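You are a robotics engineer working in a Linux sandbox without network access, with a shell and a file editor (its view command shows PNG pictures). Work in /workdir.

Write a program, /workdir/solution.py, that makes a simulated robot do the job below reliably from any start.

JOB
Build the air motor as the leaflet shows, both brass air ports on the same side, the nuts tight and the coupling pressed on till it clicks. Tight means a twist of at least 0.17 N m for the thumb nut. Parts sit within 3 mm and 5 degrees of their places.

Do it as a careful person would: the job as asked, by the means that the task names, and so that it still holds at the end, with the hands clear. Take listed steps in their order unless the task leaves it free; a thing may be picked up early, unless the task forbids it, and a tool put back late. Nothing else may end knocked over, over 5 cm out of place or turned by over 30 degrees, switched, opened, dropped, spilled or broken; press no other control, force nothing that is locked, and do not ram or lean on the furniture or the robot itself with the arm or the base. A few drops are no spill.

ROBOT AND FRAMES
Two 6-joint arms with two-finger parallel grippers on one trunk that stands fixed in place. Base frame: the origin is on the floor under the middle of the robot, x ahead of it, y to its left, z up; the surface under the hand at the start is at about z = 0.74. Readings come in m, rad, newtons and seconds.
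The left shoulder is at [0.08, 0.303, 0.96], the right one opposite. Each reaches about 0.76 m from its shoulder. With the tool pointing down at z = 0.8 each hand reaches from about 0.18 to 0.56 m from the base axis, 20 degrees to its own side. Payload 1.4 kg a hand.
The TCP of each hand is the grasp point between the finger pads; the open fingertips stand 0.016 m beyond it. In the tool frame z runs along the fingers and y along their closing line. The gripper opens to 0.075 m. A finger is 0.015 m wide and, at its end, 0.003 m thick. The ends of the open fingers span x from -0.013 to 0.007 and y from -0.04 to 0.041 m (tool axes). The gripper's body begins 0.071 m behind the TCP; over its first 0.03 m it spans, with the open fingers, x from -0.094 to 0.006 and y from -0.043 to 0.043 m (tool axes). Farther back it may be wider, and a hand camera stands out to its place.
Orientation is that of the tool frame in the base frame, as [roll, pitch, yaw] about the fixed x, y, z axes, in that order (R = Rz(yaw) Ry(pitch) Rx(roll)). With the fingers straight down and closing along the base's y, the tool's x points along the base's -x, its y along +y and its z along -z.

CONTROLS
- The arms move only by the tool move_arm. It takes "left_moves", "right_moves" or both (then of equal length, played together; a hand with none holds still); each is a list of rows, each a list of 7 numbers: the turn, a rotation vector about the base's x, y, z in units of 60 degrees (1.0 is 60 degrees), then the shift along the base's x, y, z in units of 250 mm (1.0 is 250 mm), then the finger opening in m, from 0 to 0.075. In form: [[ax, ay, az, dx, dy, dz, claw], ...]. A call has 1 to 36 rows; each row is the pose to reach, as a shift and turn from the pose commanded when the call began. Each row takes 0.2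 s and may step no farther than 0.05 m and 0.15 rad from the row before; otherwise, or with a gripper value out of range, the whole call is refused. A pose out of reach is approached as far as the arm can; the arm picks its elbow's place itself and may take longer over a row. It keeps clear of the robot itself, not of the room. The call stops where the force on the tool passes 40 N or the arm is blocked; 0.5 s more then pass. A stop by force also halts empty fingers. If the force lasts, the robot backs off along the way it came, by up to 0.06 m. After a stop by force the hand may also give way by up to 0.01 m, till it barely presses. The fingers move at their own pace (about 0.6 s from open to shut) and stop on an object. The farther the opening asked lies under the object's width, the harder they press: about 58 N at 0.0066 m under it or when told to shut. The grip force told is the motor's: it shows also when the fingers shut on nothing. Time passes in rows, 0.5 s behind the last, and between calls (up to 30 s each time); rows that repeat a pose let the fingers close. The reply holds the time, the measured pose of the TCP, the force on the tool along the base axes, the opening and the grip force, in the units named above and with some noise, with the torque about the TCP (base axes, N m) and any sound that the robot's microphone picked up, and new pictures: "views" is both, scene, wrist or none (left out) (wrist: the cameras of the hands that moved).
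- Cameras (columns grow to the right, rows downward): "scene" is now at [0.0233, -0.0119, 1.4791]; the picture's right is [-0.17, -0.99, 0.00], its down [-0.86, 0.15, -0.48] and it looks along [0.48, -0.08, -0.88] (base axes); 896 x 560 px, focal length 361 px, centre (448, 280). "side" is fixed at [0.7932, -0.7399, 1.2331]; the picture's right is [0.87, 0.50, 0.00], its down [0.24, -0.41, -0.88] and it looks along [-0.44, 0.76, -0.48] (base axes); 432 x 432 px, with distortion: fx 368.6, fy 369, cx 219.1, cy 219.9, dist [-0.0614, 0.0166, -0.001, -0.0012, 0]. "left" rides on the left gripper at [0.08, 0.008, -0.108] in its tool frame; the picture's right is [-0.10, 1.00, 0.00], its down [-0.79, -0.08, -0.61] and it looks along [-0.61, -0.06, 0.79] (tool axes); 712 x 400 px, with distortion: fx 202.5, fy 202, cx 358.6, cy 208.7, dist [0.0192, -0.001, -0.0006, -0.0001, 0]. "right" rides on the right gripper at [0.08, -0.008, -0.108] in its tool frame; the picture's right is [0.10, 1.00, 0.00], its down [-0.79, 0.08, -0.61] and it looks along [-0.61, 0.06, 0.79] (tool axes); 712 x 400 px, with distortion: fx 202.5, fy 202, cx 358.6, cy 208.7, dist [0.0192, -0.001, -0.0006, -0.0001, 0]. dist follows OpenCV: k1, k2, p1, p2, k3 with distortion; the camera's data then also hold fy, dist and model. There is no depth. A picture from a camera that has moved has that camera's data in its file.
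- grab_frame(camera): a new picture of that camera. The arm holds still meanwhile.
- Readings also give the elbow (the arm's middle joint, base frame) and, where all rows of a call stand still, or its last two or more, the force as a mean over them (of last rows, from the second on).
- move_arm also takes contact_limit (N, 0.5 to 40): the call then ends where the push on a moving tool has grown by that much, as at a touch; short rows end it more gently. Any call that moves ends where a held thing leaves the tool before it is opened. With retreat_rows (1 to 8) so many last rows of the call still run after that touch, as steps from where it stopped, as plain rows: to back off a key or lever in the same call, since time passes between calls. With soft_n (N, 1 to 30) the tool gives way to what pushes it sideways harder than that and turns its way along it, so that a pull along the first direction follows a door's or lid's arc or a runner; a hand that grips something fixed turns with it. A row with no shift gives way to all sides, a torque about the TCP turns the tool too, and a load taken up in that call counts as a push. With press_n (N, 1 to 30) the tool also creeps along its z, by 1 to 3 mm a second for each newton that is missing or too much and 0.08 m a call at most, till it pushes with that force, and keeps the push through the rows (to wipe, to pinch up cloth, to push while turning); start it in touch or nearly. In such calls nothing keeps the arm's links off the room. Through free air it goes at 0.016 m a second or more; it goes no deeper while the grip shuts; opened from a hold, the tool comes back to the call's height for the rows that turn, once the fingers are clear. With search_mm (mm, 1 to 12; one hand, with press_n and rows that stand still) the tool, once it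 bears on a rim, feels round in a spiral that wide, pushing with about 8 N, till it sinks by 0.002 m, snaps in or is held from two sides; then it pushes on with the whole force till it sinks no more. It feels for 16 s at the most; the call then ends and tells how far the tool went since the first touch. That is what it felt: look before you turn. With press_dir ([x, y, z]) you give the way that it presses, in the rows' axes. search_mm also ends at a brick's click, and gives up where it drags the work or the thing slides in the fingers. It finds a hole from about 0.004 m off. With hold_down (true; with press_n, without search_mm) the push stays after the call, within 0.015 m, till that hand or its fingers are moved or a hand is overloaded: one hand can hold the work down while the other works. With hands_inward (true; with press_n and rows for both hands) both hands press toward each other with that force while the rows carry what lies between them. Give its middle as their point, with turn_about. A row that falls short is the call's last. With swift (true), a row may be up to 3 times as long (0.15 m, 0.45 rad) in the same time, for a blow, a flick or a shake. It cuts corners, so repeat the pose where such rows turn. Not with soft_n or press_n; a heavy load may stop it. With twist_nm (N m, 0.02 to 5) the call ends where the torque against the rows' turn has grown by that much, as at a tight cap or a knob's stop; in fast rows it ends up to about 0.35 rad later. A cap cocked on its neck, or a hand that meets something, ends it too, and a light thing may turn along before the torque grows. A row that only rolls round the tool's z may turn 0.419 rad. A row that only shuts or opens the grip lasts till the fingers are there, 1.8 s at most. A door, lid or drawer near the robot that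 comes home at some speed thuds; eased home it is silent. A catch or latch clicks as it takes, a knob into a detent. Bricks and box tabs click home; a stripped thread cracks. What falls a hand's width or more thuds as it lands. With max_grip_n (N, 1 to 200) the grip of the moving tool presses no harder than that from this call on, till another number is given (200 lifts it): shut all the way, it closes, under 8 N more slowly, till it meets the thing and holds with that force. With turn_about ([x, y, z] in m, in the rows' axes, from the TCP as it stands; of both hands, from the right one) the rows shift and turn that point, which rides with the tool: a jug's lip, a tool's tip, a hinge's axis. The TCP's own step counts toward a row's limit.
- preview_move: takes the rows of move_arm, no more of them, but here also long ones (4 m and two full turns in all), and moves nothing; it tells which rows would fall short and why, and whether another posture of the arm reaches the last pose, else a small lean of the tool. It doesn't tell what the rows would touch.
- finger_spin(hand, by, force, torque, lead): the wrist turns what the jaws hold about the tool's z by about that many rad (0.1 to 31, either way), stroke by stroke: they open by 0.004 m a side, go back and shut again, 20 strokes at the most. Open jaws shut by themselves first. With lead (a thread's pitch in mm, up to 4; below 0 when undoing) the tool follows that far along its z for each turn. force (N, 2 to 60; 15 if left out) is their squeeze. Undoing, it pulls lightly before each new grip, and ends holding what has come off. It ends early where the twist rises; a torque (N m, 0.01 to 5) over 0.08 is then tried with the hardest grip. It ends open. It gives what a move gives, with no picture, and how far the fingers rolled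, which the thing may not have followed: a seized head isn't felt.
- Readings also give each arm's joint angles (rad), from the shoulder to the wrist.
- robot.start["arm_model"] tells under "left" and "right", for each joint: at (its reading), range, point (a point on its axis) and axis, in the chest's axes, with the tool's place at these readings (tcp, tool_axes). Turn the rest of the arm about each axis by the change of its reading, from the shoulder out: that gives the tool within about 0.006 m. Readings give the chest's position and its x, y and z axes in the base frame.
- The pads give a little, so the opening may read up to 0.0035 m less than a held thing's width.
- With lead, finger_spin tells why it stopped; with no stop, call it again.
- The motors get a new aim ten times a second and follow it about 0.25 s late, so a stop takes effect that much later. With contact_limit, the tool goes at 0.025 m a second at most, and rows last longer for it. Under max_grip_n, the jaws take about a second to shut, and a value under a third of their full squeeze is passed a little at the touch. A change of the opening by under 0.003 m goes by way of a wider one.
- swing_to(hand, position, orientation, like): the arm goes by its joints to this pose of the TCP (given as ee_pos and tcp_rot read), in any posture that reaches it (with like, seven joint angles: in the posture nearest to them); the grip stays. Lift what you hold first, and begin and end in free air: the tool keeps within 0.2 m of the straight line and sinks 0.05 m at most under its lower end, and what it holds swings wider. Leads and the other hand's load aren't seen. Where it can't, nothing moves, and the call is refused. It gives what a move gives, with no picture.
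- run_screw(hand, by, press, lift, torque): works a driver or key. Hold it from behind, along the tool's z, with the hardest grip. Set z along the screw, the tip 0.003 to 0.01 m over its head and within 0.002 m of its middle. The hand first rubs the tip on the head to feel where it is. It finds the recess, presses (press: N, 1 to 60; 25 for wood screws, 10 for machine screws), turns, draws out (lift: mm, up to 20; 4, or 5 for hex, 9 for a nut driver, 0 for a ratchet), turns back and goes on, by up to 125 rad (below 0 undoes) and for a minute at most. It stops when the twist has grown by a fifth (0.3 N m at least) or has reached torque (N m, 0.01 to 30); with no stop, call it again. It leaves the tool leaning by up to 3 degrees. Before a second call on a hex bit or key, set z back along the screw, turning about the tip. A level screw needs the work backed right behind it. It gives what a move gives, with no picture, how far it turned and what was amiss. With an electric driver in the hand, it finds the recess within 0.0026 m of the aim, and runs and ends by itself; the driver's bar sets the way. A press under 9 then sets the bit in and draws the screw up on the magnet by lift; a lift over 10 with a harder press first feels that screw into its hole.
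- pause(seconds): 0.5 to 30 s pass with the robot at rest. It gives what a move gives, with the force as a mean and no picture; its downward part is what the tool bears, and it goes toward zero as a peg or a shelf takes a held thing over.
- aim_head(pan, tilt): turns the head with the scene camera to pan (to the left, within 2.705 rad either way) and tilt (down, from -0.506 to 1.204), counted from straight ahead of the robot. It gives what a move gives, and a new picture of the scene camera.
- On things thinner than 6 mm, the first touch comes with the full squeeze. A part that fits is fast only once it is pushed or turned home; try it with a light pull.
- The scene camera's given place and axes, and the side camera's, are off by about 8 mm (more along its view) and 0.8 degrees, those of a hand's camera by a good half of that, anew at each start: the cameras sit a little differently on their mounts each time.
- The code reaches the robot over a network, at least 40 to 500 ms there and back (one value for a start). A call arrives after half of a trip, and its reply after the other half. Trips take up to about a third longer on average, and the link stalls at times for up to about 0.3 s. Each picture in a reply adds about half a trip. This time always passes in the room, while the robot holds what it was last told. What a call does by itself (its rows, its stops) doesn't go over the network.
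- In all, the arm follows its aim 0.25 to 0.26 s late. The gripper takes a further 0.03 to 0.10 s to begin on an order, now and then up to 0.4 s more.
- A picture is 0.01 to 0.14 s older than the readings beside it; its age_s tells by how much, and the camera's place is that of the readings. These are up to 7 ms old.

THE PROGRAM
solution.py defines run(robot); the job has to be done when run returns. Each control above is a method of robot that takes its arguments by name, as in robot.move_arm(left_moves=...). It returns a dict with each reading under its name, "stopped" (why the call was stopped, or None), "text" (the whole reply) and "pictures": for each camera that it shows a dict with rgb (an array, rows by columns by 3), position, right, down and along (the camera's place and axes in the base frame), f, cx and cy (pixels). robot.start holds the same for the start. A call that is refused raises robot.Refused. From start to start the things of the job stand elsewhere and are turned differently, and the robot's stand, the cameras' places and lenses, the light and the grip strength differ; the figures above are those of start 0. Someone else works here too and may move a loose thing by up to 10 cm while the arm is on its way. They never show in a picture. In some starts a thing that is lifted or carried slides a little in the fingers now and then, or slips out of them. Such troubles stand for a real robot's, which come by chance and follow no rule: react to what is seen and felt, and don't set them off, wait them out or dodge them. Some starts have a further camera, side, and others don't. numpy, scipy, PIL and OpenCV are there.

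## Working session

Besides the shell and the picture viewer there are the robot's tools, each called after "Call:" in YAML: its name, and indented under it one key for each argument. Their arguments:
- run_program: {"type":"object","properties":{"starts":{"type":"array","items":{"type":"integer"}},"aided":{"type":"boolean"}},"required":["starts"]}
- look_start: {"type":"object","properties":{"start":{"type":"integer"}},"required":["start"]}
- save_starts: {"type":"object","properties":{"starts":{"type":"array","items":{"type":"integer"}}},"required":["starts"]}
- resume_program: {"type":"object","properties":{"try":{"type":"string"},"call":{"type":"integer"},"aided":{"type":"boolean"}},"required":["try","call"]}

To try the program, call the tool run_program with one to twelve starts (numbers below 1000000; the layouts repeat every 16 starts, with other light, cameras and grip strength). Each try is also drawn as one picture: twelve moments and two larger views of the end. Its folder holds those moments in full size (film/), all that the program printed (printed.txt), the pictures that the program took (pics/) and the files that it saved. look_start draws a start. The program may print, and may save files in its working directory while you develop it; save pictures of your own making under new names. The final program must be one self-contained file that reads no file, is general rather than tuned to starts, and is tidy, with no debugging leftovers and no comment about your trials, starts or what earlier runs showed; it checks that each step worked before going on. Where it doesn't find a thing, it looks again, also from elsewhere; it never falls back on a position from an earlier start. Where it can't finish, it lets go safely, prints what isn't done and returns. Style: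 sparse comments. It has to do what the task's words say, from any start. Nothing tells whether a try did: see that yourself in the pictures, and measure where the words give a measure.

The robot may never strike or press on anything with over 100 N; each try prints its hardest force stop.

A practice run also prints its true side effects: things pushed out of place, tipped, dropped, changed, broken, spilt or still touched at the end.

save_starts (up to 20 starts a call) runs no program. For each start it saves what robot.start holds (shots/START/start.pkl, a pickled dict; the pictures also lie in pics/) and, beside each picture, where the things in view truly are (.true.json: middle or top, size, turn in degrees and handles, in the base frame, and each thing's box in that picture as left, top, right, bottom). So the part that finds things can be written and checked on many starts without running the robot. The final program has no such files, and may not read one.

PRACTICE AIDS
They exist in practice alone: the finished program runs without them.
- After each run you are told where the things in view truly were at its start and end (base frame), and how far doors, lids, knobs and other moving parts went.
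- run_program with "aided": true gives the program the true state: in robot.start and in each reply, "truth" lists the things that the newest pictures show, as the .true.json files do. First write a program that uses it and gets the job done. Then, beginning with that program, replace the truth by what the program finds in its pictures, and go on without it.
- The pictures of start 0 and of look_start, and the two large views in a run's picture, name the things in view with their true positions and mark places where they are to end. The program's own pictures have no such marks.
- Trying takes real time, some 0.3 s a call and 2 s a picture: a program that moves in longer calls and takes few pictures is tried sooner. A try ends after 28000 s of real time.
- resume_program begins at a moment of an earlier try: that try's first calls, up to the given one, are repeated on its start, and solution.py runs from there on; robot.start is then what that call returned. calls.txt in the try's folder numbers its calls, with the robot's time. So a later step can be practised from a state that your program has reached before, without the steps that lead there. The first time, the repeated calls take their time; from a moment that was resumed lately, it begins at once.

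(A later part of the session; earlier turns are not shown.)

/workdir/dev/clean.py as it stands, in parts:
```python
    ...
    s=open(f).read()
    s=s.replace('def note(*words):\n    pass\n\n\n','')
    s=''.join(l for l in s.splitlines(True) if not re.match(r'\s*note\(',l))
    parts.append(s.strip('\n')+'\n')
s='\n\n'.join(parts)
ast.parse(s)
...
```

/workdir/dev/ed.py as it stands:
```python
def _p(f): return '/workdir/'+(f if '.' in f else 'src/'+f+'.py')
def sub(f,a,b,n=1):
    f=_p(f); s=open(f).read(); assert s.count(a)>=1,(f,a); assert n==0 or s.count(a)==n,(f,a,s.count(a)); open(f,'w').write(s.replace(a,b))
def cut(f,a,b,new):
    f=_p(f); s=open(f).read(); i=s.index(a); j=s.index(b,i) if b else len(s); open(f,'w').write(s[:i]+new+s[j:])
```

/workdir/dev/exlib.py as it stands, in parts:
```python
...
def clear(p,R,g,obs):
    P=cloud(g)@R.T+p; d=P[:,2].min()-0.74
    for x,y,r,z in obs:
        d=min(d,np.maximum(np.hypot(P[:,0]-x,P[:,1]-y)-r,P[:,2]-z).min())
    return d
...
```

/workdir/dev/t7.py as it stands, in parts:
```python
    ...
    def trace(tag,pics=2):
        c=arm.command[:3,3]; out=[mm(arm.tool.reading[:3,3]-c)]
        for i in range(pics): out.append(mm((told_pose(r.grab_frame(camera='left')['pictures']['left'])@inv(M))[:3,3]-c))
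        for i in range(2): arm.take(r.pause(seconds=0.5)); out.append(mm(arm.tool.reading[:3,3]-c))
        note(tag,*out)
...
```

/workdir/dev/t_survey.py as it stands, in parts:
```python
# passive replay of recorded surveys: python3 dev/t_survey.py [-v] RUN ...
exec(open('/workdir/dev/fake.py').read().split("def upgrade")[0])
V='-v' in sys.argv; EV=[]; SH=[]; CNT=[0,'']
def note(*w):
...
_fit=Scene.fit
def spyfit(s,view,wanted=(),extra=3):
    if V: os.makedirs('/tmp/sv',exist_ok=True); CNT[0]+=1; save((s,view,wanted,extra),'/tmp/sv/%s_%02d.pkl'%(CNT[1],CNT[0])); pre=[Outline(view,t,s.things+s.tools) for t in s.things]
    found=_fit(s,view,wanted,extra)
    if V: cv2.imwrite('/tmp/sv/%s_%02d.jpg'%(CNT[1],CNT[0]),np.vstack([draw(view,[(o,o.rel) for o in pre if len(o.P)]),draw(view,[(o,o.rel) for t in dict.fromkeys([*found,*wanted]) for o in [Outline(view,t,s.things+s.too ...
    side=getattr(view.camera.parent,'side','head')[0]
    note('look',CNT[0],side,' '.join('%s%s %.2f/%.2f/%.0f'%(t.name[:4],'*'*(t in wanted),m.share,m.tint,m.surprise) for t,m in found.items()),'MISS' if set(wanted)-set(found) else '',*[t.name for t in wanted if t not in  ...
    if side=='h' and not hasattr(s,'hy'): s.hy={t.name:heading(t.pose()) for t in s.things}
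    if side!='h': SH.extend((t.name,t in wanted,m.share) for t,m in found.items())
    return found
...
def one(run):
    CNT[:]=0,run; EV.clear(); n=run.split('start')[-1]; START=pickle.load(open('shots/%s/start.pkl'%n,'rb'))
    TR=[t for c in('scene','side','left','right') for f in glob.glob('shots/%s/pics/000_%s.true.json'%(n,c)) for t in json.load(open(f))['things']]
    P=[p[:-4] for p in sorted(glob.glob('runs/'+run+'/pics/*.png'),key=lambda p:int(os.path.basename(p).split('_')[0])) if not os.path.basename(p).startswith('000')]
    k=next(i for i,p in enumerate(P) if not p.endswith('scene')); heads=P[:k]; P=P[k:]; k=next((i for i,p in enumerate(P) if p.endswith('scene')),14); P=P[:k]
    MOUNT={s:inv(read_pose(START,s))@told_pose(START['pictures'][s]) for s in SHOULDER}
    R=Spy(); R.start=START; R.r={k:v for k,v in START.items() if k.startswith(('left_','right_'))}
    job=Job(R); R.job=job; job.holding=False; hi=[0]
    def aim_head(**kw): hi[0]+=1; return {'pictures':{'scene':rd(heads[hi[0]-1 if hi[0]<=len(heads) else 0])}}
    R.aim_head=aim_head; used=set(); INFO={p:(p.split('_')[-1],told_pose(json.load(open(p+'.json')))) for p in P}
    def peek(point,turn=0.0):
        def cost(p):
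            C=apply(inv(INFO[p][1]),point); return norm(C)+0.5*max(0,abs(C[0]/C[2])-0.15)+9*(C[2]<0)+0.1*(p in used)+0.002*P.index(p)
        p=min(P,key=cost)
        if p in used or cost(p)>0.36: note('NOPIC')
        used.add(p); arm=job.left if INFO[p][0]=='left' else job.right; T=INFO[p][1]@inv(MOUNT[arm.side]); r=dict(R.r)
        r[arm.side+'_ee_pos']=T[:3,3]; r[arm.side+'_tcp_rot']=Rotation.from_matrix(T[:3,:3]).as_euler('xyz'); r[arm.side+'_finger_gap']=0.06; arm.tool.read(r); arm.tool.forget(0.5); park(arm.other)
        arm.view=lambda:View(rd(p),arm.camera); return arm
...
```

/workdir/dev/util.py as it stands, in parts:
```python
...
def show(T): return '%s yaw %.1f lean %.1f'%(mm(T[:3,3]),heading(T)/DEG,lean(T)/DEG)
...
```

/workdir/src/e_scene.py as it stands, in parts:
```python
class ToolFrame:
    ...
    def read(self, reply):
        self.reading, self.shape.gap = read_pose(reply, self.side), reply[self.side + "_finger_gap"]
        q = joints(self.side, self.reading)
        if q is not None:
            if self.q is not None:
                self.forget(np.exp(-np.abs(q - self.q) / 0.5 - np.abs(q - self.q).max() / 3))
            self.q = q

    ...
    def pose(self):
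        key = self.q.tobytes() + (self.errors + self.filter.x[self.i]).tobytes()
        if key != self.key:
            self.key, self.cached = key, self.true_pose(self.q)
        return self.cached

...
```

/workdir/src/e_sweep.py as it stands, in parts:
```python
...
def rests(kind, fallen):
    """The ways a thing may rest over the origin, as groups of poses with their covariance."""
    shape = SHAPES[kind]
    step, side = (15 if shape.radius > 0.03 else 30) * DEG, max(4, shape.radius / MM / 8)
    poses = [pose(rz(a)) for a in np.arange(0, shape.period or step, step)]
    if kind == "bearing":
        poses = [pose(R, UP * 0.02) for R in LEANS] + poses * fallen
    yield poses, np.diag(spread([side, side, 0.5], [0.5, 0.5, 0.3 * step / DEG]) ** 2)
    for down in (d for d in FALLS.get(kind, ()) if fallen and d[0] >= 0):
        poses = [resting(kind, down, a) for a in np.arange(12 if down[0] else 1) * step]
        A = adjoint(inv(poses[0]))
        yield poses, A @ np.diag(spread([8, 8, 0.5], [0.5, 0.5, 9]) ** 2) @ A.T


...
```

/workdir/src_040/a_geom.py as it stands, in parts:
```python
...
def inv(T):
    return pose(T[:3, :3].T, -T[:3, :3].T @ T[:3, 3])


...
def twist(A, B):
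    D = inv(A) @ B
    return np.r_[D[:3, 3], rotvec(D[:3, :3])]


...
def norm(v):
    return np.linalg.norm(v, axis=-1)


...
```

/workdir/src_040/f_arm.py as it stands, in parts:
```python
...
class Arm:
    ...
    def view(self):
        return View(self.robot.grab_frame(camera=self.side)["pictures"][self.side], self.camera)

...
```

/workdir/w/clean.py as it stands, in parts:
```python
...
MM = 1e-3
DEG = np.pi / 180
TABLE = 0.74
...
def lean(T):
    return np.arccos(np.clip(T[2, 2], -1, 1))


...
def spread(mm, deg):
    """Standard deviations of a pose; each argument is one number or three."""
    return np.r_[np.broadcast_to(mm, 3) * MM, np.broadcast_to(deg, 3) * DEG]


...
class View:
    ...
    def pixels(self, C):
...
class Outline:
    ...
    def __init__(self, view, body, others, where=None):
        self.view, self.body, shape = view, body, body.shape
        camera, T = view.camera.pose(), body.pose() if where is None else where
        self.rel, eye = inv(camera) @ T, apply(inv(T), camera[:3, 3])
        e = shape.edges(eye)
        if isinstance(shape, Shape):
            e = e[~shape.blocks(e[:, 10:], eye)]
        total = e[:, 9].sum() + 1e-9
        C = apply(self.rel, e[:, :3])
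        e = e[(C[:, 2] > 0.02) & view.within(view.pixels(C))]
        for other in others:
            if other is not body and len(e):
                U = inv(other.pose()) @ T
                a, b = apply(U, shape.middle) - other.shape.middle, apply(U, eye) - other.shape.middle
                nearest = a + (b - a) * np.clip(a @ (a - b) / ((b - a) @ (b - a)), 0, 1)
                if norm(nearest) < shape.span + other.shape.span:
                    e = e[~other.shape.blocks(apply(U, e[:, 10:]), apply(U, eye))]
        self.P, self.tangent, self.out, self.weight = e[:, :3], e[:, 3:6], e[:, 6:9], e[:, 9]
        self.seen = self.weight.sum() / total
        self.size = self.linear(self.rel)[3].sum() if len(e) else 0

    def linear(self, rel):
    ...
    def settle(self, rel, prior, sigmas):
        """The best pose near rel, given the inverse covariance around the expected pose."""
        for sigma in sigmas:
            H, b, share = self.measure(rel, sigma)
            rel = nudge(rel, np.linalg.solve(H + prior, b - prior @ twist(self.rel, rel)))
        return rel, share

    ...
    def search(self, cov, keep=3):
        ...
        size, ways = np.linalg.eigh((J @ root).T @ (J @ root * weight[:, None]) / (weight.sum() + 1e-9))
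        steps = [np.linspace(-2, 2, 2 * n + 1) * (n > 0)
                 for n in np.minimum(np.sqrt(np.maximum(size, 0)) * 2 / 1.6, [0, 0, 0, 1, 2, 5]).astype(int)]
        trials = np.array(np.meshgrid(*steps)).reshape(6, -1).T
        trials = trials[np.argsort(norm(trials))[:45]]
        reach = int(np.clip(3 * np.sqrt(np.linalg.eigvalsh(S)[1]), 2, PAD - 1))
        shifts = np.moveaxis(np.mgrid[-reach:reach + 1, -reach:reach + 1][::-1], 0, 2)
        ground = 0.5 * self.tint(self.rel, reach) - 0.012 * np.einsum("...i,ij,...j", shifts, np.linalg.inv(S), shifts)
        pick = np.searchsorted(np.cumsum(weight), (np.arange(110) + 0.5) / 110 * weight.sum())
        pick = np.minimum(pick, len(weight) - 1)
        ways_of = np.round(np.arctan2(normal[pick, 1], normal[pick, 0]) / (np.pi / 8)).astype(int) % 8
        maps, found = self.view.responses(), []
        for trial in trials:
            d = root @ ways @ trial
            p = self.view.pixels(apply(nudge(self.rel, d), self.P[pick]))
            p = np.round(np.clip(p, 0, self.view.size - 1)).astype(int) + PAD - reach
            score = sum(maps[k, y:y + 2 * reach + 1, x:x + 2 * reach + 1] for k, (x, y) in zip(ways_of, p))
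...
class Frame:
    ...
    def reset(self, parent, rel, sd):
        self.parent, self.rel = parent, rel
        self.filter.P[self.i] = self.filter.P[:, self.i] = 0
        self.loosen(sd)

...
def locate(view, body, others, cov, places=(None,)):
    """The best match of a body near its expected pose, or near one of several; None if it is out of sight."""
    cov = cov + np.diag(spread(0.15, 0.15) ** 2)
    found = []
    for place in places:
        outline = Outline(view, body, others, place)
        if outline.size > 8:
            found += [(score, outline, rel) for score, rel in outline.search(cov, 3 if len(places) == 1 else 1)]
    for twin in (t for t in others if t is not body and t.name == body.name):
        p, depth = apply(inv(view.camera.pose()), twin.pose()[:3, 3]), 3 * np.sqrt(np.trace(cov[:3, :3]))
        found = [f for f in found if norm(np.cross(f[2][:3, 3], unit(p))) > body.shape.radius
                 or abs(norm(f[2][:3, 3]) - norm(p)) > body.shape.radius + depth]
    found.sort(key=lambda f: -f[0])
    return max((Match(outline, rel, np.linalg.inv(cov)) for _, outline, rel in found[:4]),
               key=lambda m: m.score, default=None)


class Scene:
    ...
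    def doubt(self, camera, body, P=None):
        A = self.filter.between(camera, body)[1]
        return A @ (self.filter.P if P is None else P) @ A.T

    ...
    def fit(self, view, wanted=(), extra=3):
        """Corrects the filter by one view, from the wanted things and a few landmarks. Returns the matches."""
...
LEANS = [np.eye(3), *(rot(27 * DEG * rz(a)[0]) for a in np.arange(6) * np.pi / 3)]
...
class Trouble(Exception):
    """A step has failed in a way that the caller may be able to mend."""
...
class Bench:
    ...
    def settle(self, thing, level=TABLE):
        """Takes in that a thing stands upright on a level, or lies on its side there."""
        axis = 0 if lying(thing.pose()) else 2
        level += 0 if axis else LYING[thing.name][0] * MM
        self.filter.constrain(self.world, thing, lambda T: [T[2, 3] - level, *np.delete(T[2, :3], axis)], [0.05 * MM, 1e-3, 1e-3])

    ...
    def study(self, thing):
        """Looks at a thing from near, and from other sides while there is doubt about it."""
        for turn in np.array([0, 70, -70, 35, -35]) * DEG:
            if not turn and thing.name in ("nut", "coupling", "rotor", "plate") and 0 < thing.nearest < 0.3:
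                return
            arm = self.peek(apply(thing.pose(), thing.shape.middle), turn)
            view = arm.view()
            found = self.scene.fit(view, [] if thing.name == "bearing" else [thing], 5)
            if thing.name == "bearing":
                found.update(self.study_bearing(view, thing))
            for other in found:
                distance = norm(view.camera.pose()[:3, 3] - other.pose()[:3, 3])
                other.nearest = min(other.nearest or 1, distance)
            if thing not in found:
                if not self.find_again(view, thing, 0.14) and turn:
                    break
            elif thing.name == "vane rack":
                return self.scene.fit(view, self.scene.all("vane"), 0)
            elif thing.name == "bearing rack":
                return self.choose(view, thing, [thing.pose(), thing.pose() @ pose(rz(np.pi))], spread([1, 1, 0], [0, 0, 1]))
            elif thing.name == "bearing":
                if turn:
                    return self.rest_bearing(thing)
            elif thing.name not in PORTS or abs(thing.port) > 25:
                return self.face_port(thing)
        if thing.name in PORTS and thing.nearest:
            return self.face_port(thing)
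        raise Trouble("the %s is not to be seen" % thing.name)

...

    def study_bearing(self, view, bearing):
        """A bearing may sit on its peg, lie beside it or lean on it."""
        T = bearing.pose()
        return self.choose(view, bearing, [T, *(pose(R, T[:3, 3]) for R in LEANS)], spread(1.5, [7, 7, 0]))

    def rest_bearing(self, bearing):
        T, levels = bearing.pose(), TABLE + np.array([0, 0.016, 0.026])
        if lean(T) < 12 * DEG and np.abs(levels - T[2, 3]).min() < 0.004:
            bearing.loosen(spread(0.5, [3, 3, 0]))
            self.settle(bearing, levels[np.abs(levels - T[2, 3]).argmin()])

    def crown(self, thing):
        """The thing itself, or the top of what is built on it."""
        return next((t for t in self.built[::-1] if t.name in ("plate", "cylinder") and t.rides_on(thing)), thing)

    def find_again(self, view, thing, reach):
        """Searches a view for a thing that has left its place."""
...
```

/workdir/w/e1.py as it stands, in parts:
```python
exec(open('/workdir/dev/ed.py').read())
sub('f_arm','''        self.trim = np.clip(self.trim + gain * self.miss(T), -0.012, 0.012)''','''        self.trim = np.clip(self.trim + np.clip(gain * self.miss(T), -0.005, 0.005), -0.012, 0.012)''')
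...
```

```bash
cd /workdir; python3 - <<'E'
exec(open('dev/ed.py').read())
sub('e_sweep','''for a in np.arange(12 if down[0] else 1) * step]''','''for a in np.arange(12 if down[0] else 1) * np.pi / 6]''')
s=open('dev/t_survey.py').read()
s=s.replace("    found=_fit(s,view,wanted,extra)\n","    b4={t:inv(view.camera.pose())@t.pose() for t in wanted}; found=_fit(s,view,wanted,extra)\n    if b4 and view.camera.parent in s.tools: t=wanted[0]; JUMP.append(norm(twist(b4[t],inv(view.camera.pose())@t.pose())[:3])*1e3)\n    if view.camera.parent in s.tools: SUR.extend(m.surprise for m in found.values()); NF.append(len(found))\n")
s=s.replace("EV=[]; SH=[];","EV=[]; SH=[]; JUMP=[]; SUR=[]; NF=[];").replace("EV.clear(); n=","EV.clear(); JUMP.clear(); SUR.clear(); NF.clear(); n=")
s=s.replace("          'bz',","          'n',NF[:2],'jump %.0f sur %.0f'%(max(JUMP),max(SUR)),'bz',")
open('dev/t_survey.py','w').write(s)
E
export OMP_NUM_THREADS=1; python3 dev/t_survey.py -v 033_start20 038_start52 040_start209  > /tmp/a1.txt 2>&1 & python3 dev/t_survey.py -v 038_start53 040_start212 040_start219 > /tmp/a2.txt 2>&1; wait; cat /tmp/a1.txt /tmp/a2.txt | grep -v "vane\* .* vane\*"| sed 's/\/[-0-9.]*\//\//g'
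```

```text
    TRUE [525 145  26] [525 194  26]
    look 1 h cyli* 0.91/0 plat* 0.88/0 bear* 0.79/0 base* 0.80/0 nut* 0.76/0 coup* 0.85/0 nut* 0.85/0 roto* 0.83/0 vane* 0.85/0 bear* 0.93/0 MISS bearing | [537 198  20] 1 [541 147  20
    look 2 l cyli 0.73/4 plat 0.76/1 nut 0.75/1 base 0.75/1 nut 0.84/0 coup 0.79/2 roto 0.69/2  | [535 193  19] 1 [541 147  20] 27
    look 3 r cyli 0.89/1 plat 0.86/1 nut 0.86/2 base 0.82/3 nut 0.85/1 bear 0.72/1 vane 0.85/1  | [534 195  20] 1 [541 147  20] 27
    look 4 l cyli* 0.72/2 plat 0.83/1 nut 0.81/0 nut 0.79/0 base 0.81/1 roto 0.63/1  | [534 194  19] 1 [541 147  20] 27
    look 5 r base 0.83/2 vane 0.66/1 vane 0.88/1 vane 0.91/0 vane 0.94/0 MISS nut | [533 194  19] 1 [541 147  20] 27
    look 6 r plat 0.85/1 nut* 0.85/3 base 0.85/3 vane 0.72/4 bear 0.78/2 vane 0.93/0  | [533 194  19] 1 [541 147  20] 27
    NOPIC
    look 7 r base 0.83/1 vane* 0.67/1 vane 0.88/0 vane 0.91/0 vane 0.94/0 vane 0.93/1  | [533 194  19] 1 [541 147  20] 27
    look 9 r plat 0.87/1 nut* 0.83/0 cyli 0.84/1 base 0.76/0 vane 0.78/0 vane 0.90/0  | [533 195  19] 1 [541 147  20] 27
    look 10 r plat* 0.76/3 cyli 0.82/1 base 0.78/1 roto 0.75/1 vane 0.91/1 coup 0.82/0  | [533 194  19] 1 [541 147  20] 27
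    look 11 l base* 0.63/5 nut 0.80/0 vane 0.62/2 vane 0.83/1 vane 0.80/0 vane 0.81/0  | [533 195  19] 1 [541 147  20] 27
    look 12 l base 0.85/2 bear* 0.85/2 vane 0.92/0  | [532 194  19] 1 [541 147  20] 27
    look 13 l bear* 0.86/0  | [532 194  19] 1 [541 147  20] 27
    look 14 l cyli 0.83/1 plat 0.85/1 roto 0.69/0 coup* 0.81/1 base 0.83/0 vane 0.69/2  | [532 194  19] 1 [541 147  20] 27
    look 15 l coup 0.83/3 roto 0.74/2 bear 0.89/2  | [533 194  19] 1 [541 147  20] 27
    look 16 l  MISS bearing | [533 194  19] 1 [541 147  20] 27
    look 17 l coup 0.83/0 roto 0.72/1 bear 0.85/1  | [533 194  19] 1 [541 147  20] 27
    look 18 l bear* 0.55/0  | [533 194  19] 1 [532 146  18] 6
      bearing [532.5, 146.4, 757.9] yaw 0.0 lean 5.9
    look 19 l base 0.81/1 bear 0.83/1 vane 0.89/0 vane 0.84/0 vane 0.73/0  | [533 194  19] 1 [534 147  16] 0
    look 20 l bear* 0.68/2  | [530 191  23] 4 [534 147  16] 0
    look 21 l base 0.80/1 bear 0.84/1 vane 0.88/0 vane 0.83/0 vane 0.69/0  | [530 191  23] 4 [534 147  16] 0
    look 22 l bear* 0.66/1  | [531 191  22] 5 [534 147  16] 0
      bearing [530.7, 190.8, 762.5] yaw -0.1 lean 4.7
033_start20   ok 37s worst bear 12.5 rms 3.8 headyaw [ 0  0 -1] yaw [ 0  0 -1] n [7, 7] jump 9 sur 5 bz [18, 22] MISS:3 NOPIC:1
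    TRUE [525 145  26] [525 194  26]
    look 1 h cyli* 0.96/0 plat* 0.90/0 bear* 0.86/0 bear* 0.86/0 base* 0.89/0 nut* 0.90/0 coup* 0.91/0 nut* 0.85/0 roto* 0.89/0 vane* 0.82/0 bear* 0.93/0  | [531 203  21] 1 [531 1
    look 2 l cyli 0.89/5 nut 0.85/1 plat 0.81/1 nut 0.90/1 base 0.84/0 coup 0.85/1 roto 0.83/2  | [531 196  20] 1 [531 146  19] 1
    look 3 r cyli 0.91/1 plat 0.89/2 nut 0.87/1 base 0.90/3 nut 0.90/0 bear 0.85/0 vane 0.86/1  | [531 196  20] 1 [531 147  20] 1
    look 4 l cyli* 0.84/2 bear 0.89/2  | [531 196  20] 1 [531 147  20] 1
    look 5 r plat 0.82/1 base 0.86/1 vane 0.70/6 bear 0.85/8 vane 0.84/0 MISS nut | [530 196  20] 1 [531 146  19] 1
    look 6 r plat 0.89/1 nut* 0.88/1 base 0.90/2 vane 0.89/3 bear 0.89/1 vane 0.94/0  | [530 196  20] 1 [531 147  19] 1
    NOPIC
    look 7 r plat 0.81/2 base 0.86/1 vane* 0.71/2 bear 0.85/3 vane 0.84/0 vane 0.94/0  | [530 196  20] 1 [531 147  19] 1
    look 9 r plat 0.89/2 nut* 0.82/1 cyli 0.85/0 base 0.87/1 vane 0.93/0 vane 0.95/0  | [531 196  20] 1 [531 146  19] 1
    look 10 r cyli 0.88/3 base* 0.83/6 roto 0.84/2 coup 0.77/1 bear 0.71/0  | [530 196  20] 1 [531 146  19] 1
    look 11 l base 0.89/1 plat 0.82/0 bear* 0.85/2 vane 0.84/2 vane 0.67/1 vane 0.85/1  | [530 196  20] 1 [531 146  19] 1
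    look 12 l bear* 0.86/0  | [530 196  20] 1 [531 146  19] 1
    NOPIC
    look 13 l cyli 0.84/1 bear 0.89/2 MISS rotor | [530 196  20] 1 [531 146  19] 1
    NOPIC
    look 14 l plat 0.82/11 nut 0.86/3 bear 0.77/9 MISS rotor | [531 195  20] 1 [531 146  19] 1
038_start52   TROUBLE the rotor is not to be seen 26s worst bear 8.5 rms 3.4 headyaw [ 0  0 -1] yaw [ 0  0 -1] n [7, 7] jump 7 sur 11 bz [] MISS:3 NOPIC:3
    TRUE [522 313  21] [525 245  26]
    look 1 h cyli* 0.92/0 plat* 0.86/0 bear* 0.85/0 base* 0.87/0 nut* 0.77/0 nut* 0.86/0 roto* 0.86/0 coup* 0.88/0 vane* 0.86/0 bear* 0.92/0 MISS bearing | [522 235  20] 28 [514 295  1
    look 2 l cyli 0.87/2 plat 0.91/1 nut 0.82/0 base 0.88/1 roto 0.80/1 nut 0.88/0 vane 0.92/0  | [526 240  20] 28 [514 295  18] 27
    look 3 r cyli 0.85/3 plat 0.79/0 roto 0.78/4 nut 0.74/1 coup 0.78/1 vane 0.66/0 bear 0.81/1  | [527 242  21] 28 [514 295  18] 27
    look 4 l cyli* 0.90/2 base 0.90/2 nut 0.92/0 nut 0.90/0 plat 0.93/0 vane 0.78/3  | [527 242  21] 28 [514 295  18] 27
    look 5 r plat* 0.82/1 vane 0.82/3 vane 0.88/0 vane 0.88/0 vane 0.86/0 vane 0.80/0  | [527 243  21] 28 [514 295  18] 27
    look 6 r base 0.83/1 nut 0.87/1 cyli 0.89/4 coup 0.80/1 vane* 0.50/1 bear 0.83/1  | [528 243  21] 28 [514 295  18] 27
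    look 8 r cyli 0.90/1 nut* 0.86/2 roto 0.76/0 nut 0.88/0 vane 0.71/1 vane 0.93/2  | [529 243  21] 28 [514 295  18] 27
    look 9 l plat 0.93/1 base 0.83/3 nut 0.89/0 nut* 0.92/1 vane 0.64/0 vane 0.86/0  | [528 244  21] 28 [514 295  18] 27
    look 10 l base* 0.77/3 nut 0.84/0 coup 0.86/0 vane 0.76/1 vane 0.92/0 vane 0.90/0  | [527 244  21] 28 [514 295  18] 27
      FLIP base -74.89211417577184
    look 11 l cyli 0.96/1 plat 0.90/1 roto* 0.77/0 base 0.91/1 nut 0.90/0 coup 0.89/1  | [528 243  21] 28 [514 295  18] 27
    look 12 l roto* 0.78/0  | [528 243  21] 28 [514 295  18] 27
    look 13 l coup 0.89/0 bear* 0.79/5  | [528 244  21] 28 [514 295  18] 27
    look 14 l bear* 0.79/0  | [528 244  21] 28 [514 295  18] 27
    look 15 l base 0.87/0 nut 0.93/1 coup 0.92/2 bear 0.86/1 vane 0.92/0  | [528 244  21] 28 [514 295  18] 27
    look 16 l bear* 0.75/1  | [525 241  25] 2 [514 295  18] 27
    look 17 l coup 0.89/1 bear 0.81/0  | [525 241  25] 2 [514 295  18] 27
    look 18 l bear* 0.76/1  | [525 241  26] 5 [514 295  18] 27
      bearing [525.0, 240.6, 766.1] yaw 0.2 lean 4.8
    look 19 l base 0.92/0 nut 0.92/0 coup 0.90/0 bear 0.84/1  | [525 241  26] 0 [514 295  18] 27
    look 20 l bear* 0.72/1  | [525 240  26] 0 [522 307  22] 27
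    look 21 l base 0.92/1 nut 0.93/0 coup 0.91/0 bear 0.84/0  | [525 240  26] 0 [522 307  22] 27
    look 22 l bear* 0.73/0  | [525 240  26] 0 [522 307  22] 26
      bearing [522.0, 307.0, 762.1] yaw 1.3 lean 25.5
040_start209  ok 32s worst plat 2.6 rms 1.3 headyaw [0 0 0] yaw [0 0 0] n [7, 7] jump 15 sur 5 bz [26, 22] MISS:1
    TRUE [521 436  16] [525 345  26]
    look 1 h cyli* 0.93/0 plat* 0.92/0 bear* 0.86/0 base* 0.90/0 roto* 0.80/1 nut* 0.81/0 nut* 0.81/0 coup* 0.88/0 vane* 0.82/0 bear* 0.91/0 MISS bearing | [516 439  19] 27 [526 353  2
    look 2 l plat 0.87/1 cyli 0.89/1 base 0.86/1 roto 0.76/0 nut 0.92/0 vane 0.94/1  | [519 434  18] 27 [526 353  20] 0
    look 3 r plat 0.91/1 coup 0.88/1 nut 0.89/0 base 0.86/1 nut 0.91/0 vane 0.74/0 vane 0.96/0  | [520 435  18] 27 [526 353  20] 0
    look 4 l cyli* 0.86/1 base 0.92/0 nut 0.89/1 nut 0.90/0 vane 0.95/0 bear 0.82/0  | [519 435  18] 27 [526 353  20] 0
    look 5 r plat 0.83/2 base 0.89/3 nut 0.91/1 cyli 0.90/1 nut 0.93/0 vane* 0.62/6  | [520 435  18] 27 [526 353  20] 0
    look 7 l coup 0.90/1 nut* 0.91/3 nut 0.93/4 vane 0.77/1 vane 0.96/1 vane 0.96/0  | [520 435  18] 27 [526 353  20] 0
    look 8 l cyli 0.88/1 roto* 0.71/0 plat 0.84/0 base 0.92/0 coup 0.83/0 bear 0.80/1  | [520 435  18] 27 [526 353  20] 0
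    look 9 l roto* 0.71/0  | [520 435  18] 27 [526 353  20] 0
    look 10 l base* 0.79/2 nut 0.92/2 roto 0.77/4  | [520 435  18] 27 [526 353  20] 0
      FLIP base -34.903047398138156
    look 11 l coup 0.86/1 cyli 0.90/0 bear* 0.98/0  | [521 435  18] 27 [526 353  20] 0
    look 12 l bear* 0.99/0  | [521 435  18] 27 [526 353  20] 0
    look 13 l nut 0.92/0 nut 0.91/0 bear 0.83/2  | [521 435  18] 27 [526 353  20] 0
    look 14 l bear* 0.67/0  | [521 435  18] 27 [527 346  24] 25
    look 15 l nut 0.91/0 nut 0.90/0 bear 0.82/1  | [521 435  18] 27 [527 346  24] 25
    look 16 l bear* 0.71/0  | [521 435  18] 27 [526 345  25] 2
      bearing [526.4, 345.5, 764.6] yaw -0.0 lean 1.6
    look 17 l nut 0.92/0 coup 0.89/0 bear 0.93/1  | [521 435  18] 27 [526 345  26] 0
    look 18 l bear* 0.79/0  | [521 436  18] 3 [526 345  26] 0
    look 19 l nut 0.93/0 coup 0.93/0 bear 0.92/1  | [521 436  18] 3 [526 345  26] 0
    look 20 l bear* 0.82/0  | [521 436  18] 3 [526 345  26] 0
      bearing [520.6, 435.9, 757.8] yaw -0.0 lean 2.7
038_start53   ok 33s worst cyli 1.6 rms 1.1 headyaw [0 0 0] yaw [0 0 0] n [6, 7] jump 9 sur 6 bz [25, 18] MISS:1
    TRUE [525 145  26] [525 194  26]
    look 1 h cyli* 0.96/2 plat* 0.91/0 bear* 0.90/0 bear* 0.88/0 base* 0.86/0 nut* 0.90/0 nut* 0.89/0 coup* 0.93/0 roto* 0.87/0 vane* 0.82/0 bear* 0.90/0  | [539 198  19] 1 [539 1
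    look 2 l cyli 0.86/3 plat 0.81/2 nut 0.79/2 coup 0.84/2 nut 0.89/1 roto 0.79/4 base 0.81/0  | [536 194  19] 1 [536 144  19] 1
    look 3 r cyli 0.78/1 plat 0.92/1 nut 0.90/1 base 0.88/1 nut 0.89/1 bear 0.82/0  | [535 195  19] 1 [535 145  19] 1
    look 4 l cyli* 0.81/3 plat 0.87/2 coup 0.86/2 nut 0.87/1 roto 0.68/3 nut 0.86/1  | [535 195  19] 1 [535 145  19] 1
    look 5 r plat 0.82/1 base 0.88/2 vane 0.91/2 vane 0.92/1 MISS nut | [534 194  18] 1 [534 144  18] 1
    look 6 r plat 0.89/2 nut* 0.87/0 base 0.90/1 vane 0.74/1 bear 0.81/2 vane 0.86/1  | [534 194  18] 1 [533 144  18] 1
    look 7 r nut 0.81/1 plat 0.96/0 nut 0.92/0 base 0.88/0 vane* 0.92/1 vane 0.95/0  | [534 194  18] 1 [533 144  18] 1
    look 9 r nut 0.90/0 plat 0.86/0 nut* 0.87/0 vane 0.87/2 cyli 0.89/0 vane 0.97/0  | [534 194  18] 1 [533 144  18] 1
    look 10 l base* 0.71/7 plat 0.73/4 nut 0.86/8 vane 0.73/0 vane 0.86/0 vane 0.86/0  | [534 194  18] 1 [534 144  18] 1
    look 11 l base 0.87/7 plat 0.86/6 bear* 0.81/5 vane 0.64/3 vane 0.86/0 vane 0.84/1  | [533 194  18] 1 [533 144  18] 1
    look 12 l bear* 0.83/1  | [533 194  18] 1 [533 144  18] 1
    look 13 l roto 0.79/3 coup 0.79/1 bear 0.86/1  | [533 194  18] 1 [533 144  18] 1
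    look 14 l bear* 0.49/1  | [533 194  18] 1 [535 143  15] 27
    look 15 l plat 0.80/2 base 0.82/2 bear 0.82/1 vane 0.66/1 vane 0.91/0  | [533 194  18] 1 [535 143  15] 27
    look 16 l bear* 0.67/5  | [533 194  18] 1 [533 140  18] 2
      bearing [532.8, 139.9, 758.3] yaw -0.9 lean 2.1
    look 17 l base 0.86/2 plat 0.84/2 bear 0.80/1 vane 0.85/0 vane 0.64/1  | [533 194  18] 1 [534 140  16] 0
    look 18 l bear* 0.66/1  | [528 191  24] 4 [534 140  16] 0
    look 19 l roto 0.82/3 coup 0.86/0 bear 0.83/1  | [528 191  24] 4 [535 140  16] 0
    look 20 l bear* 0.83/0  | [528 191  25] 3 [535 139  16] 0
      bearing [528.1, 191.1, 765.4] yaw 0.1 lean 2.7
040_start212  ok 29s worst bear 12.2 rms 3.5 headyaw [0 0 0] yaw [ 0  0 -1] n [7, 6] jump 9 sur 8 bz [18, 25] MISS:1
    TRUE [523 220  16] [527 169  16]
    look 1 h cyli* 0.86/0 plat* 0.87/0 base* 0.84/0 bear* 0.86/0 nut* 0.81/0 coup* 0.83/0 nut* 0.80/0 roto* 0.78/0 vane* 0.80/0 bear* 0.87/0 MISS bearing | [533 179  18] 27 [526 231  1
    look 2 l cyli 0.88/2 plat 0.82/2 base 0.82/2 coup 0.78/1 nut 0.85/0 roto 0.73/0 vane 0.67/0  | [533 179  18] 27 [526 225  18] 27
    look 3 r cyli 0.91/1 plat 0.86/1 nut 0.85/0 nut 0.91/0 base 0.92/0 roto 0.87/0 coup 0.93/0  | [533 179  18] 27 [524 224  18] 27
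    look 4 l coup 0.83/1 bear 0.80/4 MISS cylinder | [533 179  18] 27 [523 223  17] 27
    look 5 l cyli* 0.81/2 base 0.85/1 nut 0.84/0 nut 0.86/0 roto 0.75/1 bear 0.85/5  | [533 179  18] 27 [522 223  17] 27
    look 6 r nut* 0.93/0 plat 0.95/0 base 0.82/0 vane 0.91/3 vane 0.93/0 vane 0.93/0  | [533 179  18] 27 [522 223  17] 27
    look 7 r plat* 0.88/1  | [533 179  18] 27 [522 223  17] 27
    look 8 r plat 0.90/1 nut 0.92/0 roto 0.86/3 cyli 0.97/0 vane* 0.81/1 vane 0.94/0  | [533 179  18] 27 [522 223  17] 27
    look 10 r plat 0.94/0 cyli 0.89/0 base* 0.90/1 coup 0.92/0 vane 0.86/0 nut 0.94/0  | [533 179  18] 27 [522 223  17] 27
    look 11 l cyli 0.78/2 plat 0.83/1 nut 0.89/2 roto 0.77/1 bear* 0.79/4 vane 0.83/0  | [533 179  18] 27 [521 222  17] 27
    look 12 l bear* 0.83/1  | [533 179  18] 27 [521 222  17] 27
    look 13 l cyli 0.86/3 coup* 0.84/1 roto 0.72/0 nut 0.78/0 bear 0.76/0  | [533 179  18] 27 [521 222  17] 27
    look 14 l plat 0.84/0 nut 0.88/0 cyli 0.74/1 roto 0.77/0 bear 0.81/3  | [533 179  18] 27 [521 223  17] 27
    look 15 l bear* 0.71/0  | [526 172  16] 2 [521 223  17] 27
    look 16 l coup 0.82/0 roto 0.67/2 bear 0.86/3  | [526 172  16] 2 [521 223  17] 27
    look 17 l bear* 0.66/1  | [527 171  15] 2 [521 223  17] 27
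      bearing [526.5, 171.3, 755.2] yaw -0.0 lean 1.7
    look 18 l cyli 0.78/2 plat 0.82/0 nut 0.87/0 roto 0.76/1 bear 0.83/2  | [526 171  16] 0 [521 223  17] 27
    look 19 l bear* 0.73/0  | [526 171  16] 0 [522 223  17] 2
    NOPIC
    look 20 l cyli 0.77/1 plat 0.83/0 nut 0.89/0 roto 0.77/0 bear 0.83/1  | [526 171  16] 0 [522 223  16] 2
    look 21 l bear* 0.75/0  | [526 171  16] 0 [522 223  16] 3
      bearing [521.8, 222.6, 756.2] yaw -0.0 lean 3.1
040_start219  ok 32s worst coup 3.4 rms 1.6 headyaw [0 0 1] yaw [0 0 1] n [7, 7] jump 11 sur 5 bz [15, 16] MISS:2 NOPIC:1
```

```bash
cd /workdir; python3 - <<'E'
import cv2,numpy as np
ims=[cv2.imread('/tmp/sv/040_start212_%02d.jpg'%i)[800:] for i in (14,16,18,20)]
cv2.imwrite('/tmp/m.jpg',np.vstack([np.hstack([im[50:650,350:1100] for im in ims[:2]]),np.hstack([im[50:650,350:1100] for im in ims[2:]])]))
E
```

```text
(no output)
```

View /tmp/m.jpg

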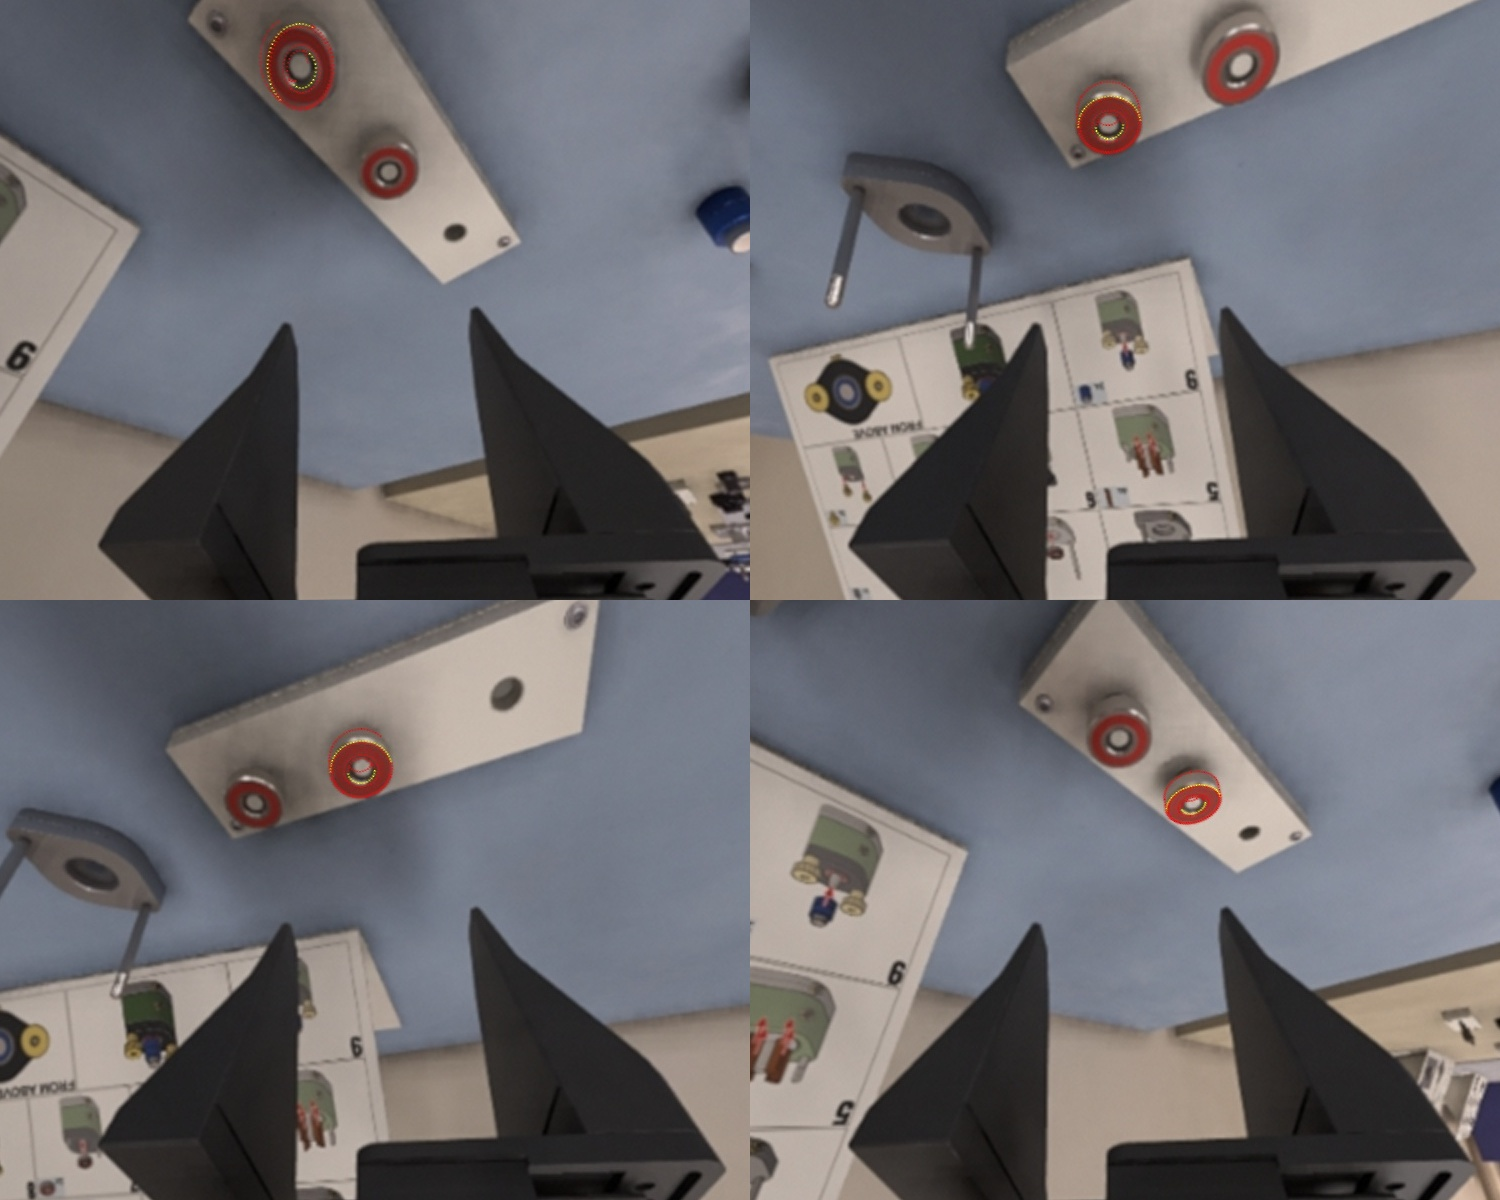

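```bash
cd /workdir; python3 - <<'E'
exec(open('dev/ed.py').read())
# twins are kept out in the search itself
cut('e_scene','    for twin in (t for t in others','    found.sort(','')
sub('c_vision','''        self.seen = self.weight.sum() / total
''','''        self.seen = self.weight.sum() / total
        self.twins = [inv(camera) @ t.pose() for t in others if t is not body and t.name == body.name]
''')
sub('c_vision','''        pick = np.searchsorted(''','''        radius, depth = self.body.shape.radius, 3 * np.sqrt(np.trace(cov[:3, :3]))
        for C in (apply(T, centre) for T in self.twins):
            if C[2] > 0.02 and abs(norm(C) - norm(apply(self.rel, centre))) < radius + depth:
                ground -= norm(at + shifts - self.view.pixels(C)) < radius * self.view.f[0] / C[2]
        pick = np.searchsorted(''')
sub('c_vision','''        radius, depth = self.body.shape.radius, 3 * np.sqrt(np.trace(cov[:3, :3]))
        for C in (apply(T, centre) for T in self.twins):
''','''        for T in self.twins:
            C, radius, depth = apply(T, centre), self.body.shape.radius, 3 * np.sqrt(np.trace(cov[:3, :3]))
''')
sub('h_bench','''        for turn in np.array([0, 70, -70, 35, -35]) * DEG:
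            if not turn''','''        if thing.name == "bearing":
            return self.study_bearing(thing)
        for turn in SIDES:
            if not turn''')
sub('h_bench','''            arm = self.peek(apply(thing.pose(), thing.shape.middle), turn)
            view = arm.view()
            found = self.scene.fit(view, [] if thing.name == "bearing" else [thing], 5)
            if thing.name == "bearing":
                found.update(self.study_bearing(view, thing))
''','''            view = self.peek(apply(thing.pose(), thing.shape.middle), turn).view()
            found = self.scene.fit(view, [thing], 5)
''')
sub('h_bench','''            elif thing.name == "bearing":
                if turn:
                    return self.rest_bearing(thing)
''','')
cut('h_bench','    def study_bearing(self, view','    def crown(','''    def bearing_rests(self, bearing):
        """Along its line of sight a bearing may lie on the bench, the rack, its peg or the motor, or lean on its peg."""
        T, middle = bearing.pose(), bearing.shape.middle
        C = T[:3, :3] @ self.scene.doubt(self.world, bearing)[:3, :3] @ T[:3, :3].T
        way, point = np.r_[C[:2, 2] / (C[2, 2] + MM ** 2), 1], apply(T, middle)
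        levels = [0, 0.016, 0.026] + [0.07 for t in self.built if t.name == "plate"]
        return [pose(R, point + way * (TABLE + z + middle[2] - point[2]) - R @ middle)
                for R, z in [(LEANS[0], z) for z in levels] + [(R, 0.021) for R in LEANS[1:]]]

    def study_bearing(self, bearing):
        """Two views from near tell in which way a bearing rests."""
        scene, rests, scores = self.scene, self.bearing_rests(bearing), []
        for turn in SIDES:
            view = self.peek(apply(bearing.pose(), bearing.shape.middle), turn).view()
            side = 2 if len(scene.fit(view, (), 5)) > 1 and scores else 5
            matches = [locate(view, bearing, scene.things + scene.tools, np.diag(spread([side, side, 1.2], [tilt, tilt, 0]) ** 2), [T])
                       for T in rests for tilt in [2 if lean(T) < 14 * DEG else 7]]
            if any(m and m.share > 0.58 and m.score > 0.7 for m in matches):
                rests = [m.place if m else T for m, T in zip(matches, rests)]
                scores.append([m.score if m else 0.5 for m in matches])
                note("  rests", np.round(scores[-1], 2))
                if len(scores) == 2:
                    break
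            elif not scores and self.find_again(view, bearing, 0.14):
                rests = self.bearing_rests(bearing)
        if not scores:
            raise Trouble("the bearing is not to be seen")
        best = np.sum(scores, 0).argmax()
        level = self.bearing_rests(bearing)[best][2, 3]
        bearing.reset(self.world, rests[best], spread([3, 3, 1.2], [3, 3, 0]))
        scene.fit(view, [bearing], 0)
        note("  bearing", show(bearing.pose()))
        if lean(rests[best]) < 14 * DEG:
            self.settle(bearing, level)

''')
sub('h_bench','''def note(*words):
    pass

''','''SIDES = np.array([0, 70, -70, 35, -35]) * DEG


def note(*words):
    pass

''')
E
cat dev/clean.py
export OMP_NUM_THREADS=1; python3 dev/t_survey.py -v 033_start20 033_start31 040_start209  > /tmp/a1.txt 2>&1 & python3 dev/t_survey.py -v 038_start53 040_start212 040_start219 > /tmp/a2.txt 2>&1; wait; cat /tmp/a1.txt /tmp/a2.txt | grep -v "look [0-9]* [lr]"| sed 's/\/[-0-9.]*\//\//g'
```

```text
"""Builds the final solution.py from src/: drops the note lines."""
import glob,re,ast,sys
parts=[]
for f in sorted(glob.glob('/workdir/src/[a-k]*.py')):
    s=open(f).read()
    s=s.replace('def note(*words):\n    pass\n\n\n','')
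    s=''.join(l for l in s.splitlines(True) if not re.match(r'\s*note\(',l))
    parts.append(s.strip('\n')+'\n')
s='\n\n'.join(parts)
ast.parse(s)
assert 'note(' not in s
open(sys.argv[1] if len(sys.argv)>1 else '/workdir/solution.py','w').write(s)
print('clean',len(s.splitlines()),'lines')
    TRUE [525 145  26] [525 194  26]
    look 1 h cyli* 0.91/0 plat* 0.88/0 bear* 0.79/0 bear* 0.82/0 base* 0.80/0 nut* 0.78/0 coup* 0.85/0 nut* 0.84/0 roto* 0.83/0 vane* 0.85/0 bear* 0.93/0  | [537 198  20] 1 [540 1
    NOPIC
      rests [1.21 1.05 1.02 0.9  0.85 1.1  1.21 1.27 1.16]
      rests [0.5  0.66 0.9  0.5  0.58 0.61 0.58 0.64 0.69]
      bearing [528.6, 142.2, 765.0] yaw 0.0 lean 1.7
      rests [0.5  0.82 0.88 0.62 0.66 0.66 0.73 0.76 0.83]
    NOPIC
      rests [0.5  0.83 0.87 0.79 0.78 0.65 0.83 0.76 0.86]
      bearing [529.3, 191.1, 763.5] yaw -0.1 lean 4.7
033_start20   ok 36s worst coup 2.5 rms 1.5 headyaw [ 0  0 -1] yaw [ 0  0 -1] n [7, 7] jump 6 sur 5 bz [25, 24] MISS:1 NOPIC:2
    TRUE [525 245  26] [528 312  21]
    look 1 h cyli* 0.92/0 plat* 0.91/0 bear* 0.86/0 bear* 0.82/0 base* 0.89/0 nut* 0.83/0 roto* 0.75/0 coup* 0.91/0 nut* 0.90/0 vane* 0.82/0 bear* 0.89/0  | [521 241  19] 2 [517 3
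    NOPIC
      rests [0.5  0.91 0.96 0.72 0.7  0.72 0.68 0.78 0.78]
      rests [0.5  0.96 0.99 0.88 0.96 0.92 0.92 0.88 0.91]
      bearing [523.9, 241.8, 764.7] yaw 0.0 lean 0.7
      rests [0.5  0.63 0.63 0.58 0.57 0.68 0.97 0.91 0.6 ]
      rests [0.5  0.55 0.42 0.51 0.5  0.54 1.04 1.03 0.46]
      bearing [525.8, 306.9, 761.8] yaw -2.5 lean 28.3
033_start31   ok 28s worst cyli 1.1 rms 0.8 headyaw [1 0 0] yaw [0 0 0] n [7, 7] jump 6 sur 6 bz [25, 22] NOPIC:1
    TRUE [522 313  21] [525 245  26]
    look 1 h cyli* 0.92/0 plat* 0.86/0 bear* 0.85/0 base* 0.87/0 bear* 0.85/0 nut* 0.77/0 nut* 0.86/0 roto* 0.86/0 coup* 0.88/0 vane* 0.86/0 bear* 0.92/0  | [522 234  20] 28 [515 
      FLIP base -74.89511973501236
      rests [0.5  0.93 0.99 0.85 0.79 0.75 0.79 0.84 0.85]
      rests [0.41 0.74 0.97 0.84 0.77 0.71 0.86 0.73 0.72]
      bearing [524.5, 240.6, 766.7] yaw 0.1 lean 4.8
      rests [0.5  0.9  0.79 0.86 0.9  0.87 1.   0.9  0.8 ]
      rests [0.5  0.91 0.74 0.84 0.86 0.93 0.98 0.98 0.81]
      bearing [522.5, 307.1, 761.0] yaw 1.5 lean 25.3
040_start209  ok 29s worst plat 2.8 rms 1.4 headyaw [0 0 0] yaw [0 0 0] n [7, 7] jump 4 sur 5 bz [27, 21]
    TRUE [521 436  16] [525 345  26]
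    look 1 h cyli* 0.93/0 plat* 0.92/0 bear* 0.86/0 base* 0.90/0 bear* 0.80/0 roto* 0.80/1 nut* 0.82/0 nut* 0.81/0 coup* 0.88/0 vane* 0.82/0 bear* 0.91/0  | [516 439  19] 27 [525 
      FLIP base -34.905313475255035
      rests [0.5  0.96 1.   0.93 0.91 0.91 0.84 0.97 0.99]
      rests [0.5  0.95 0.97 0.9  0.94 0.89 0.88 1.   0.98]
      bearing [528.4, 344.9, 762.1] yaw -2.3 lean 22.9
      rests [0.5  1.02 0.9  0.93 0.98 0.88 0.89 0.92 0.86]
      rests [0.5  1.09 0.91 0.92 0.95 0.96 1.02 1.06 0.82]
      bearing [521.0, 436.3, 756.7] yaw -0.0 lean 2.4
038_start53   ok 31s worst bear 6.9 rms 2.1 headyaw [0 0 0] yaw [0 0 0] n [6, 7] jump 5 sur 6 bz [22, 17]
    TRUE [525 145  26] [525 194  26]
    look 1 h cyli* 0.96/2 plat* 0.91/0 bear* 0.90/0 bear* 0.88/0 base* 0.86/0 nut* 0.90/0 nut* 0.89/0 coup* 0.93/0 roto* 0.87/0 vane* 0.82/0 bear* 0.90/0  | [539 198  19] 1 [539 1
      rests [1.12 0.74 0.71 0.78 0.79 0.75 0.74 0.74 0.74]
      rests [0.42 0.8  0.91 0.64 0.75 0.74 0.76 0.79 0.74]
      bearing [528.1, 141.8, 764.5] yaw -0.1 lean 4.0
      rests [1.17 0.89 0.93 0.77 0.82 0.84 0.83 0.87 0.87]
      rests [0.5  0.82 1.05 0.74 0.71 0.76 0.79 0.94 0.94]
      bearing [527.6, 190.5, 765.8] yaw 0.0 lean 2.7
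040_start212  ok 32s worst coup 2.0 rms 1.0 headyaw [0 0 0] yaw [0 0 0] n [7, 6] jump 7 sur 8 bz [24, 26] MISS:1
    TRUE [523 220  16] [527 169  16]
    look 1 h cyli* 0.86/0 plat* 0.87/0 bear* 0.88/0 base* 0.84/0 bear* 0.86/0 nut* 0.81/0 coup* 0.83/0 nut* 0.80/0 roto* 0.78/0 vane* 0.80/0 bear* 0.87/0  | [530 179  19] 27 [526 
      rests [0.5  0.97 0.66 0.72 0.67 0.76 0.73 0.85 0.85]
      rests [0.5  0.89 0.55 0.61 0.6  0.66 0.88 0.88 0.81]
      bearing [526.7, 171.3, 755.0] yaw 0.0 lean 4.2
      rests [0.5  1.   0.73 0.82 0.77 0.92 0.91 0.93 0.92]
    NOPIC
      rests [0.5  1.01 0.78 0.84 0.93 0.92 0.96 0.99 0.99]
      bearing [522.0, 222.5, 756.0] yaw -0.0 lean 2.8
040_start219  ok 29s worst coup 3.5 rms 1.6 headyaw [0 0 1] yaw [0 0 1] n [7, 7] jump 5 sur 4 bz [15, 16] MISS:1 NOPIC:1
```

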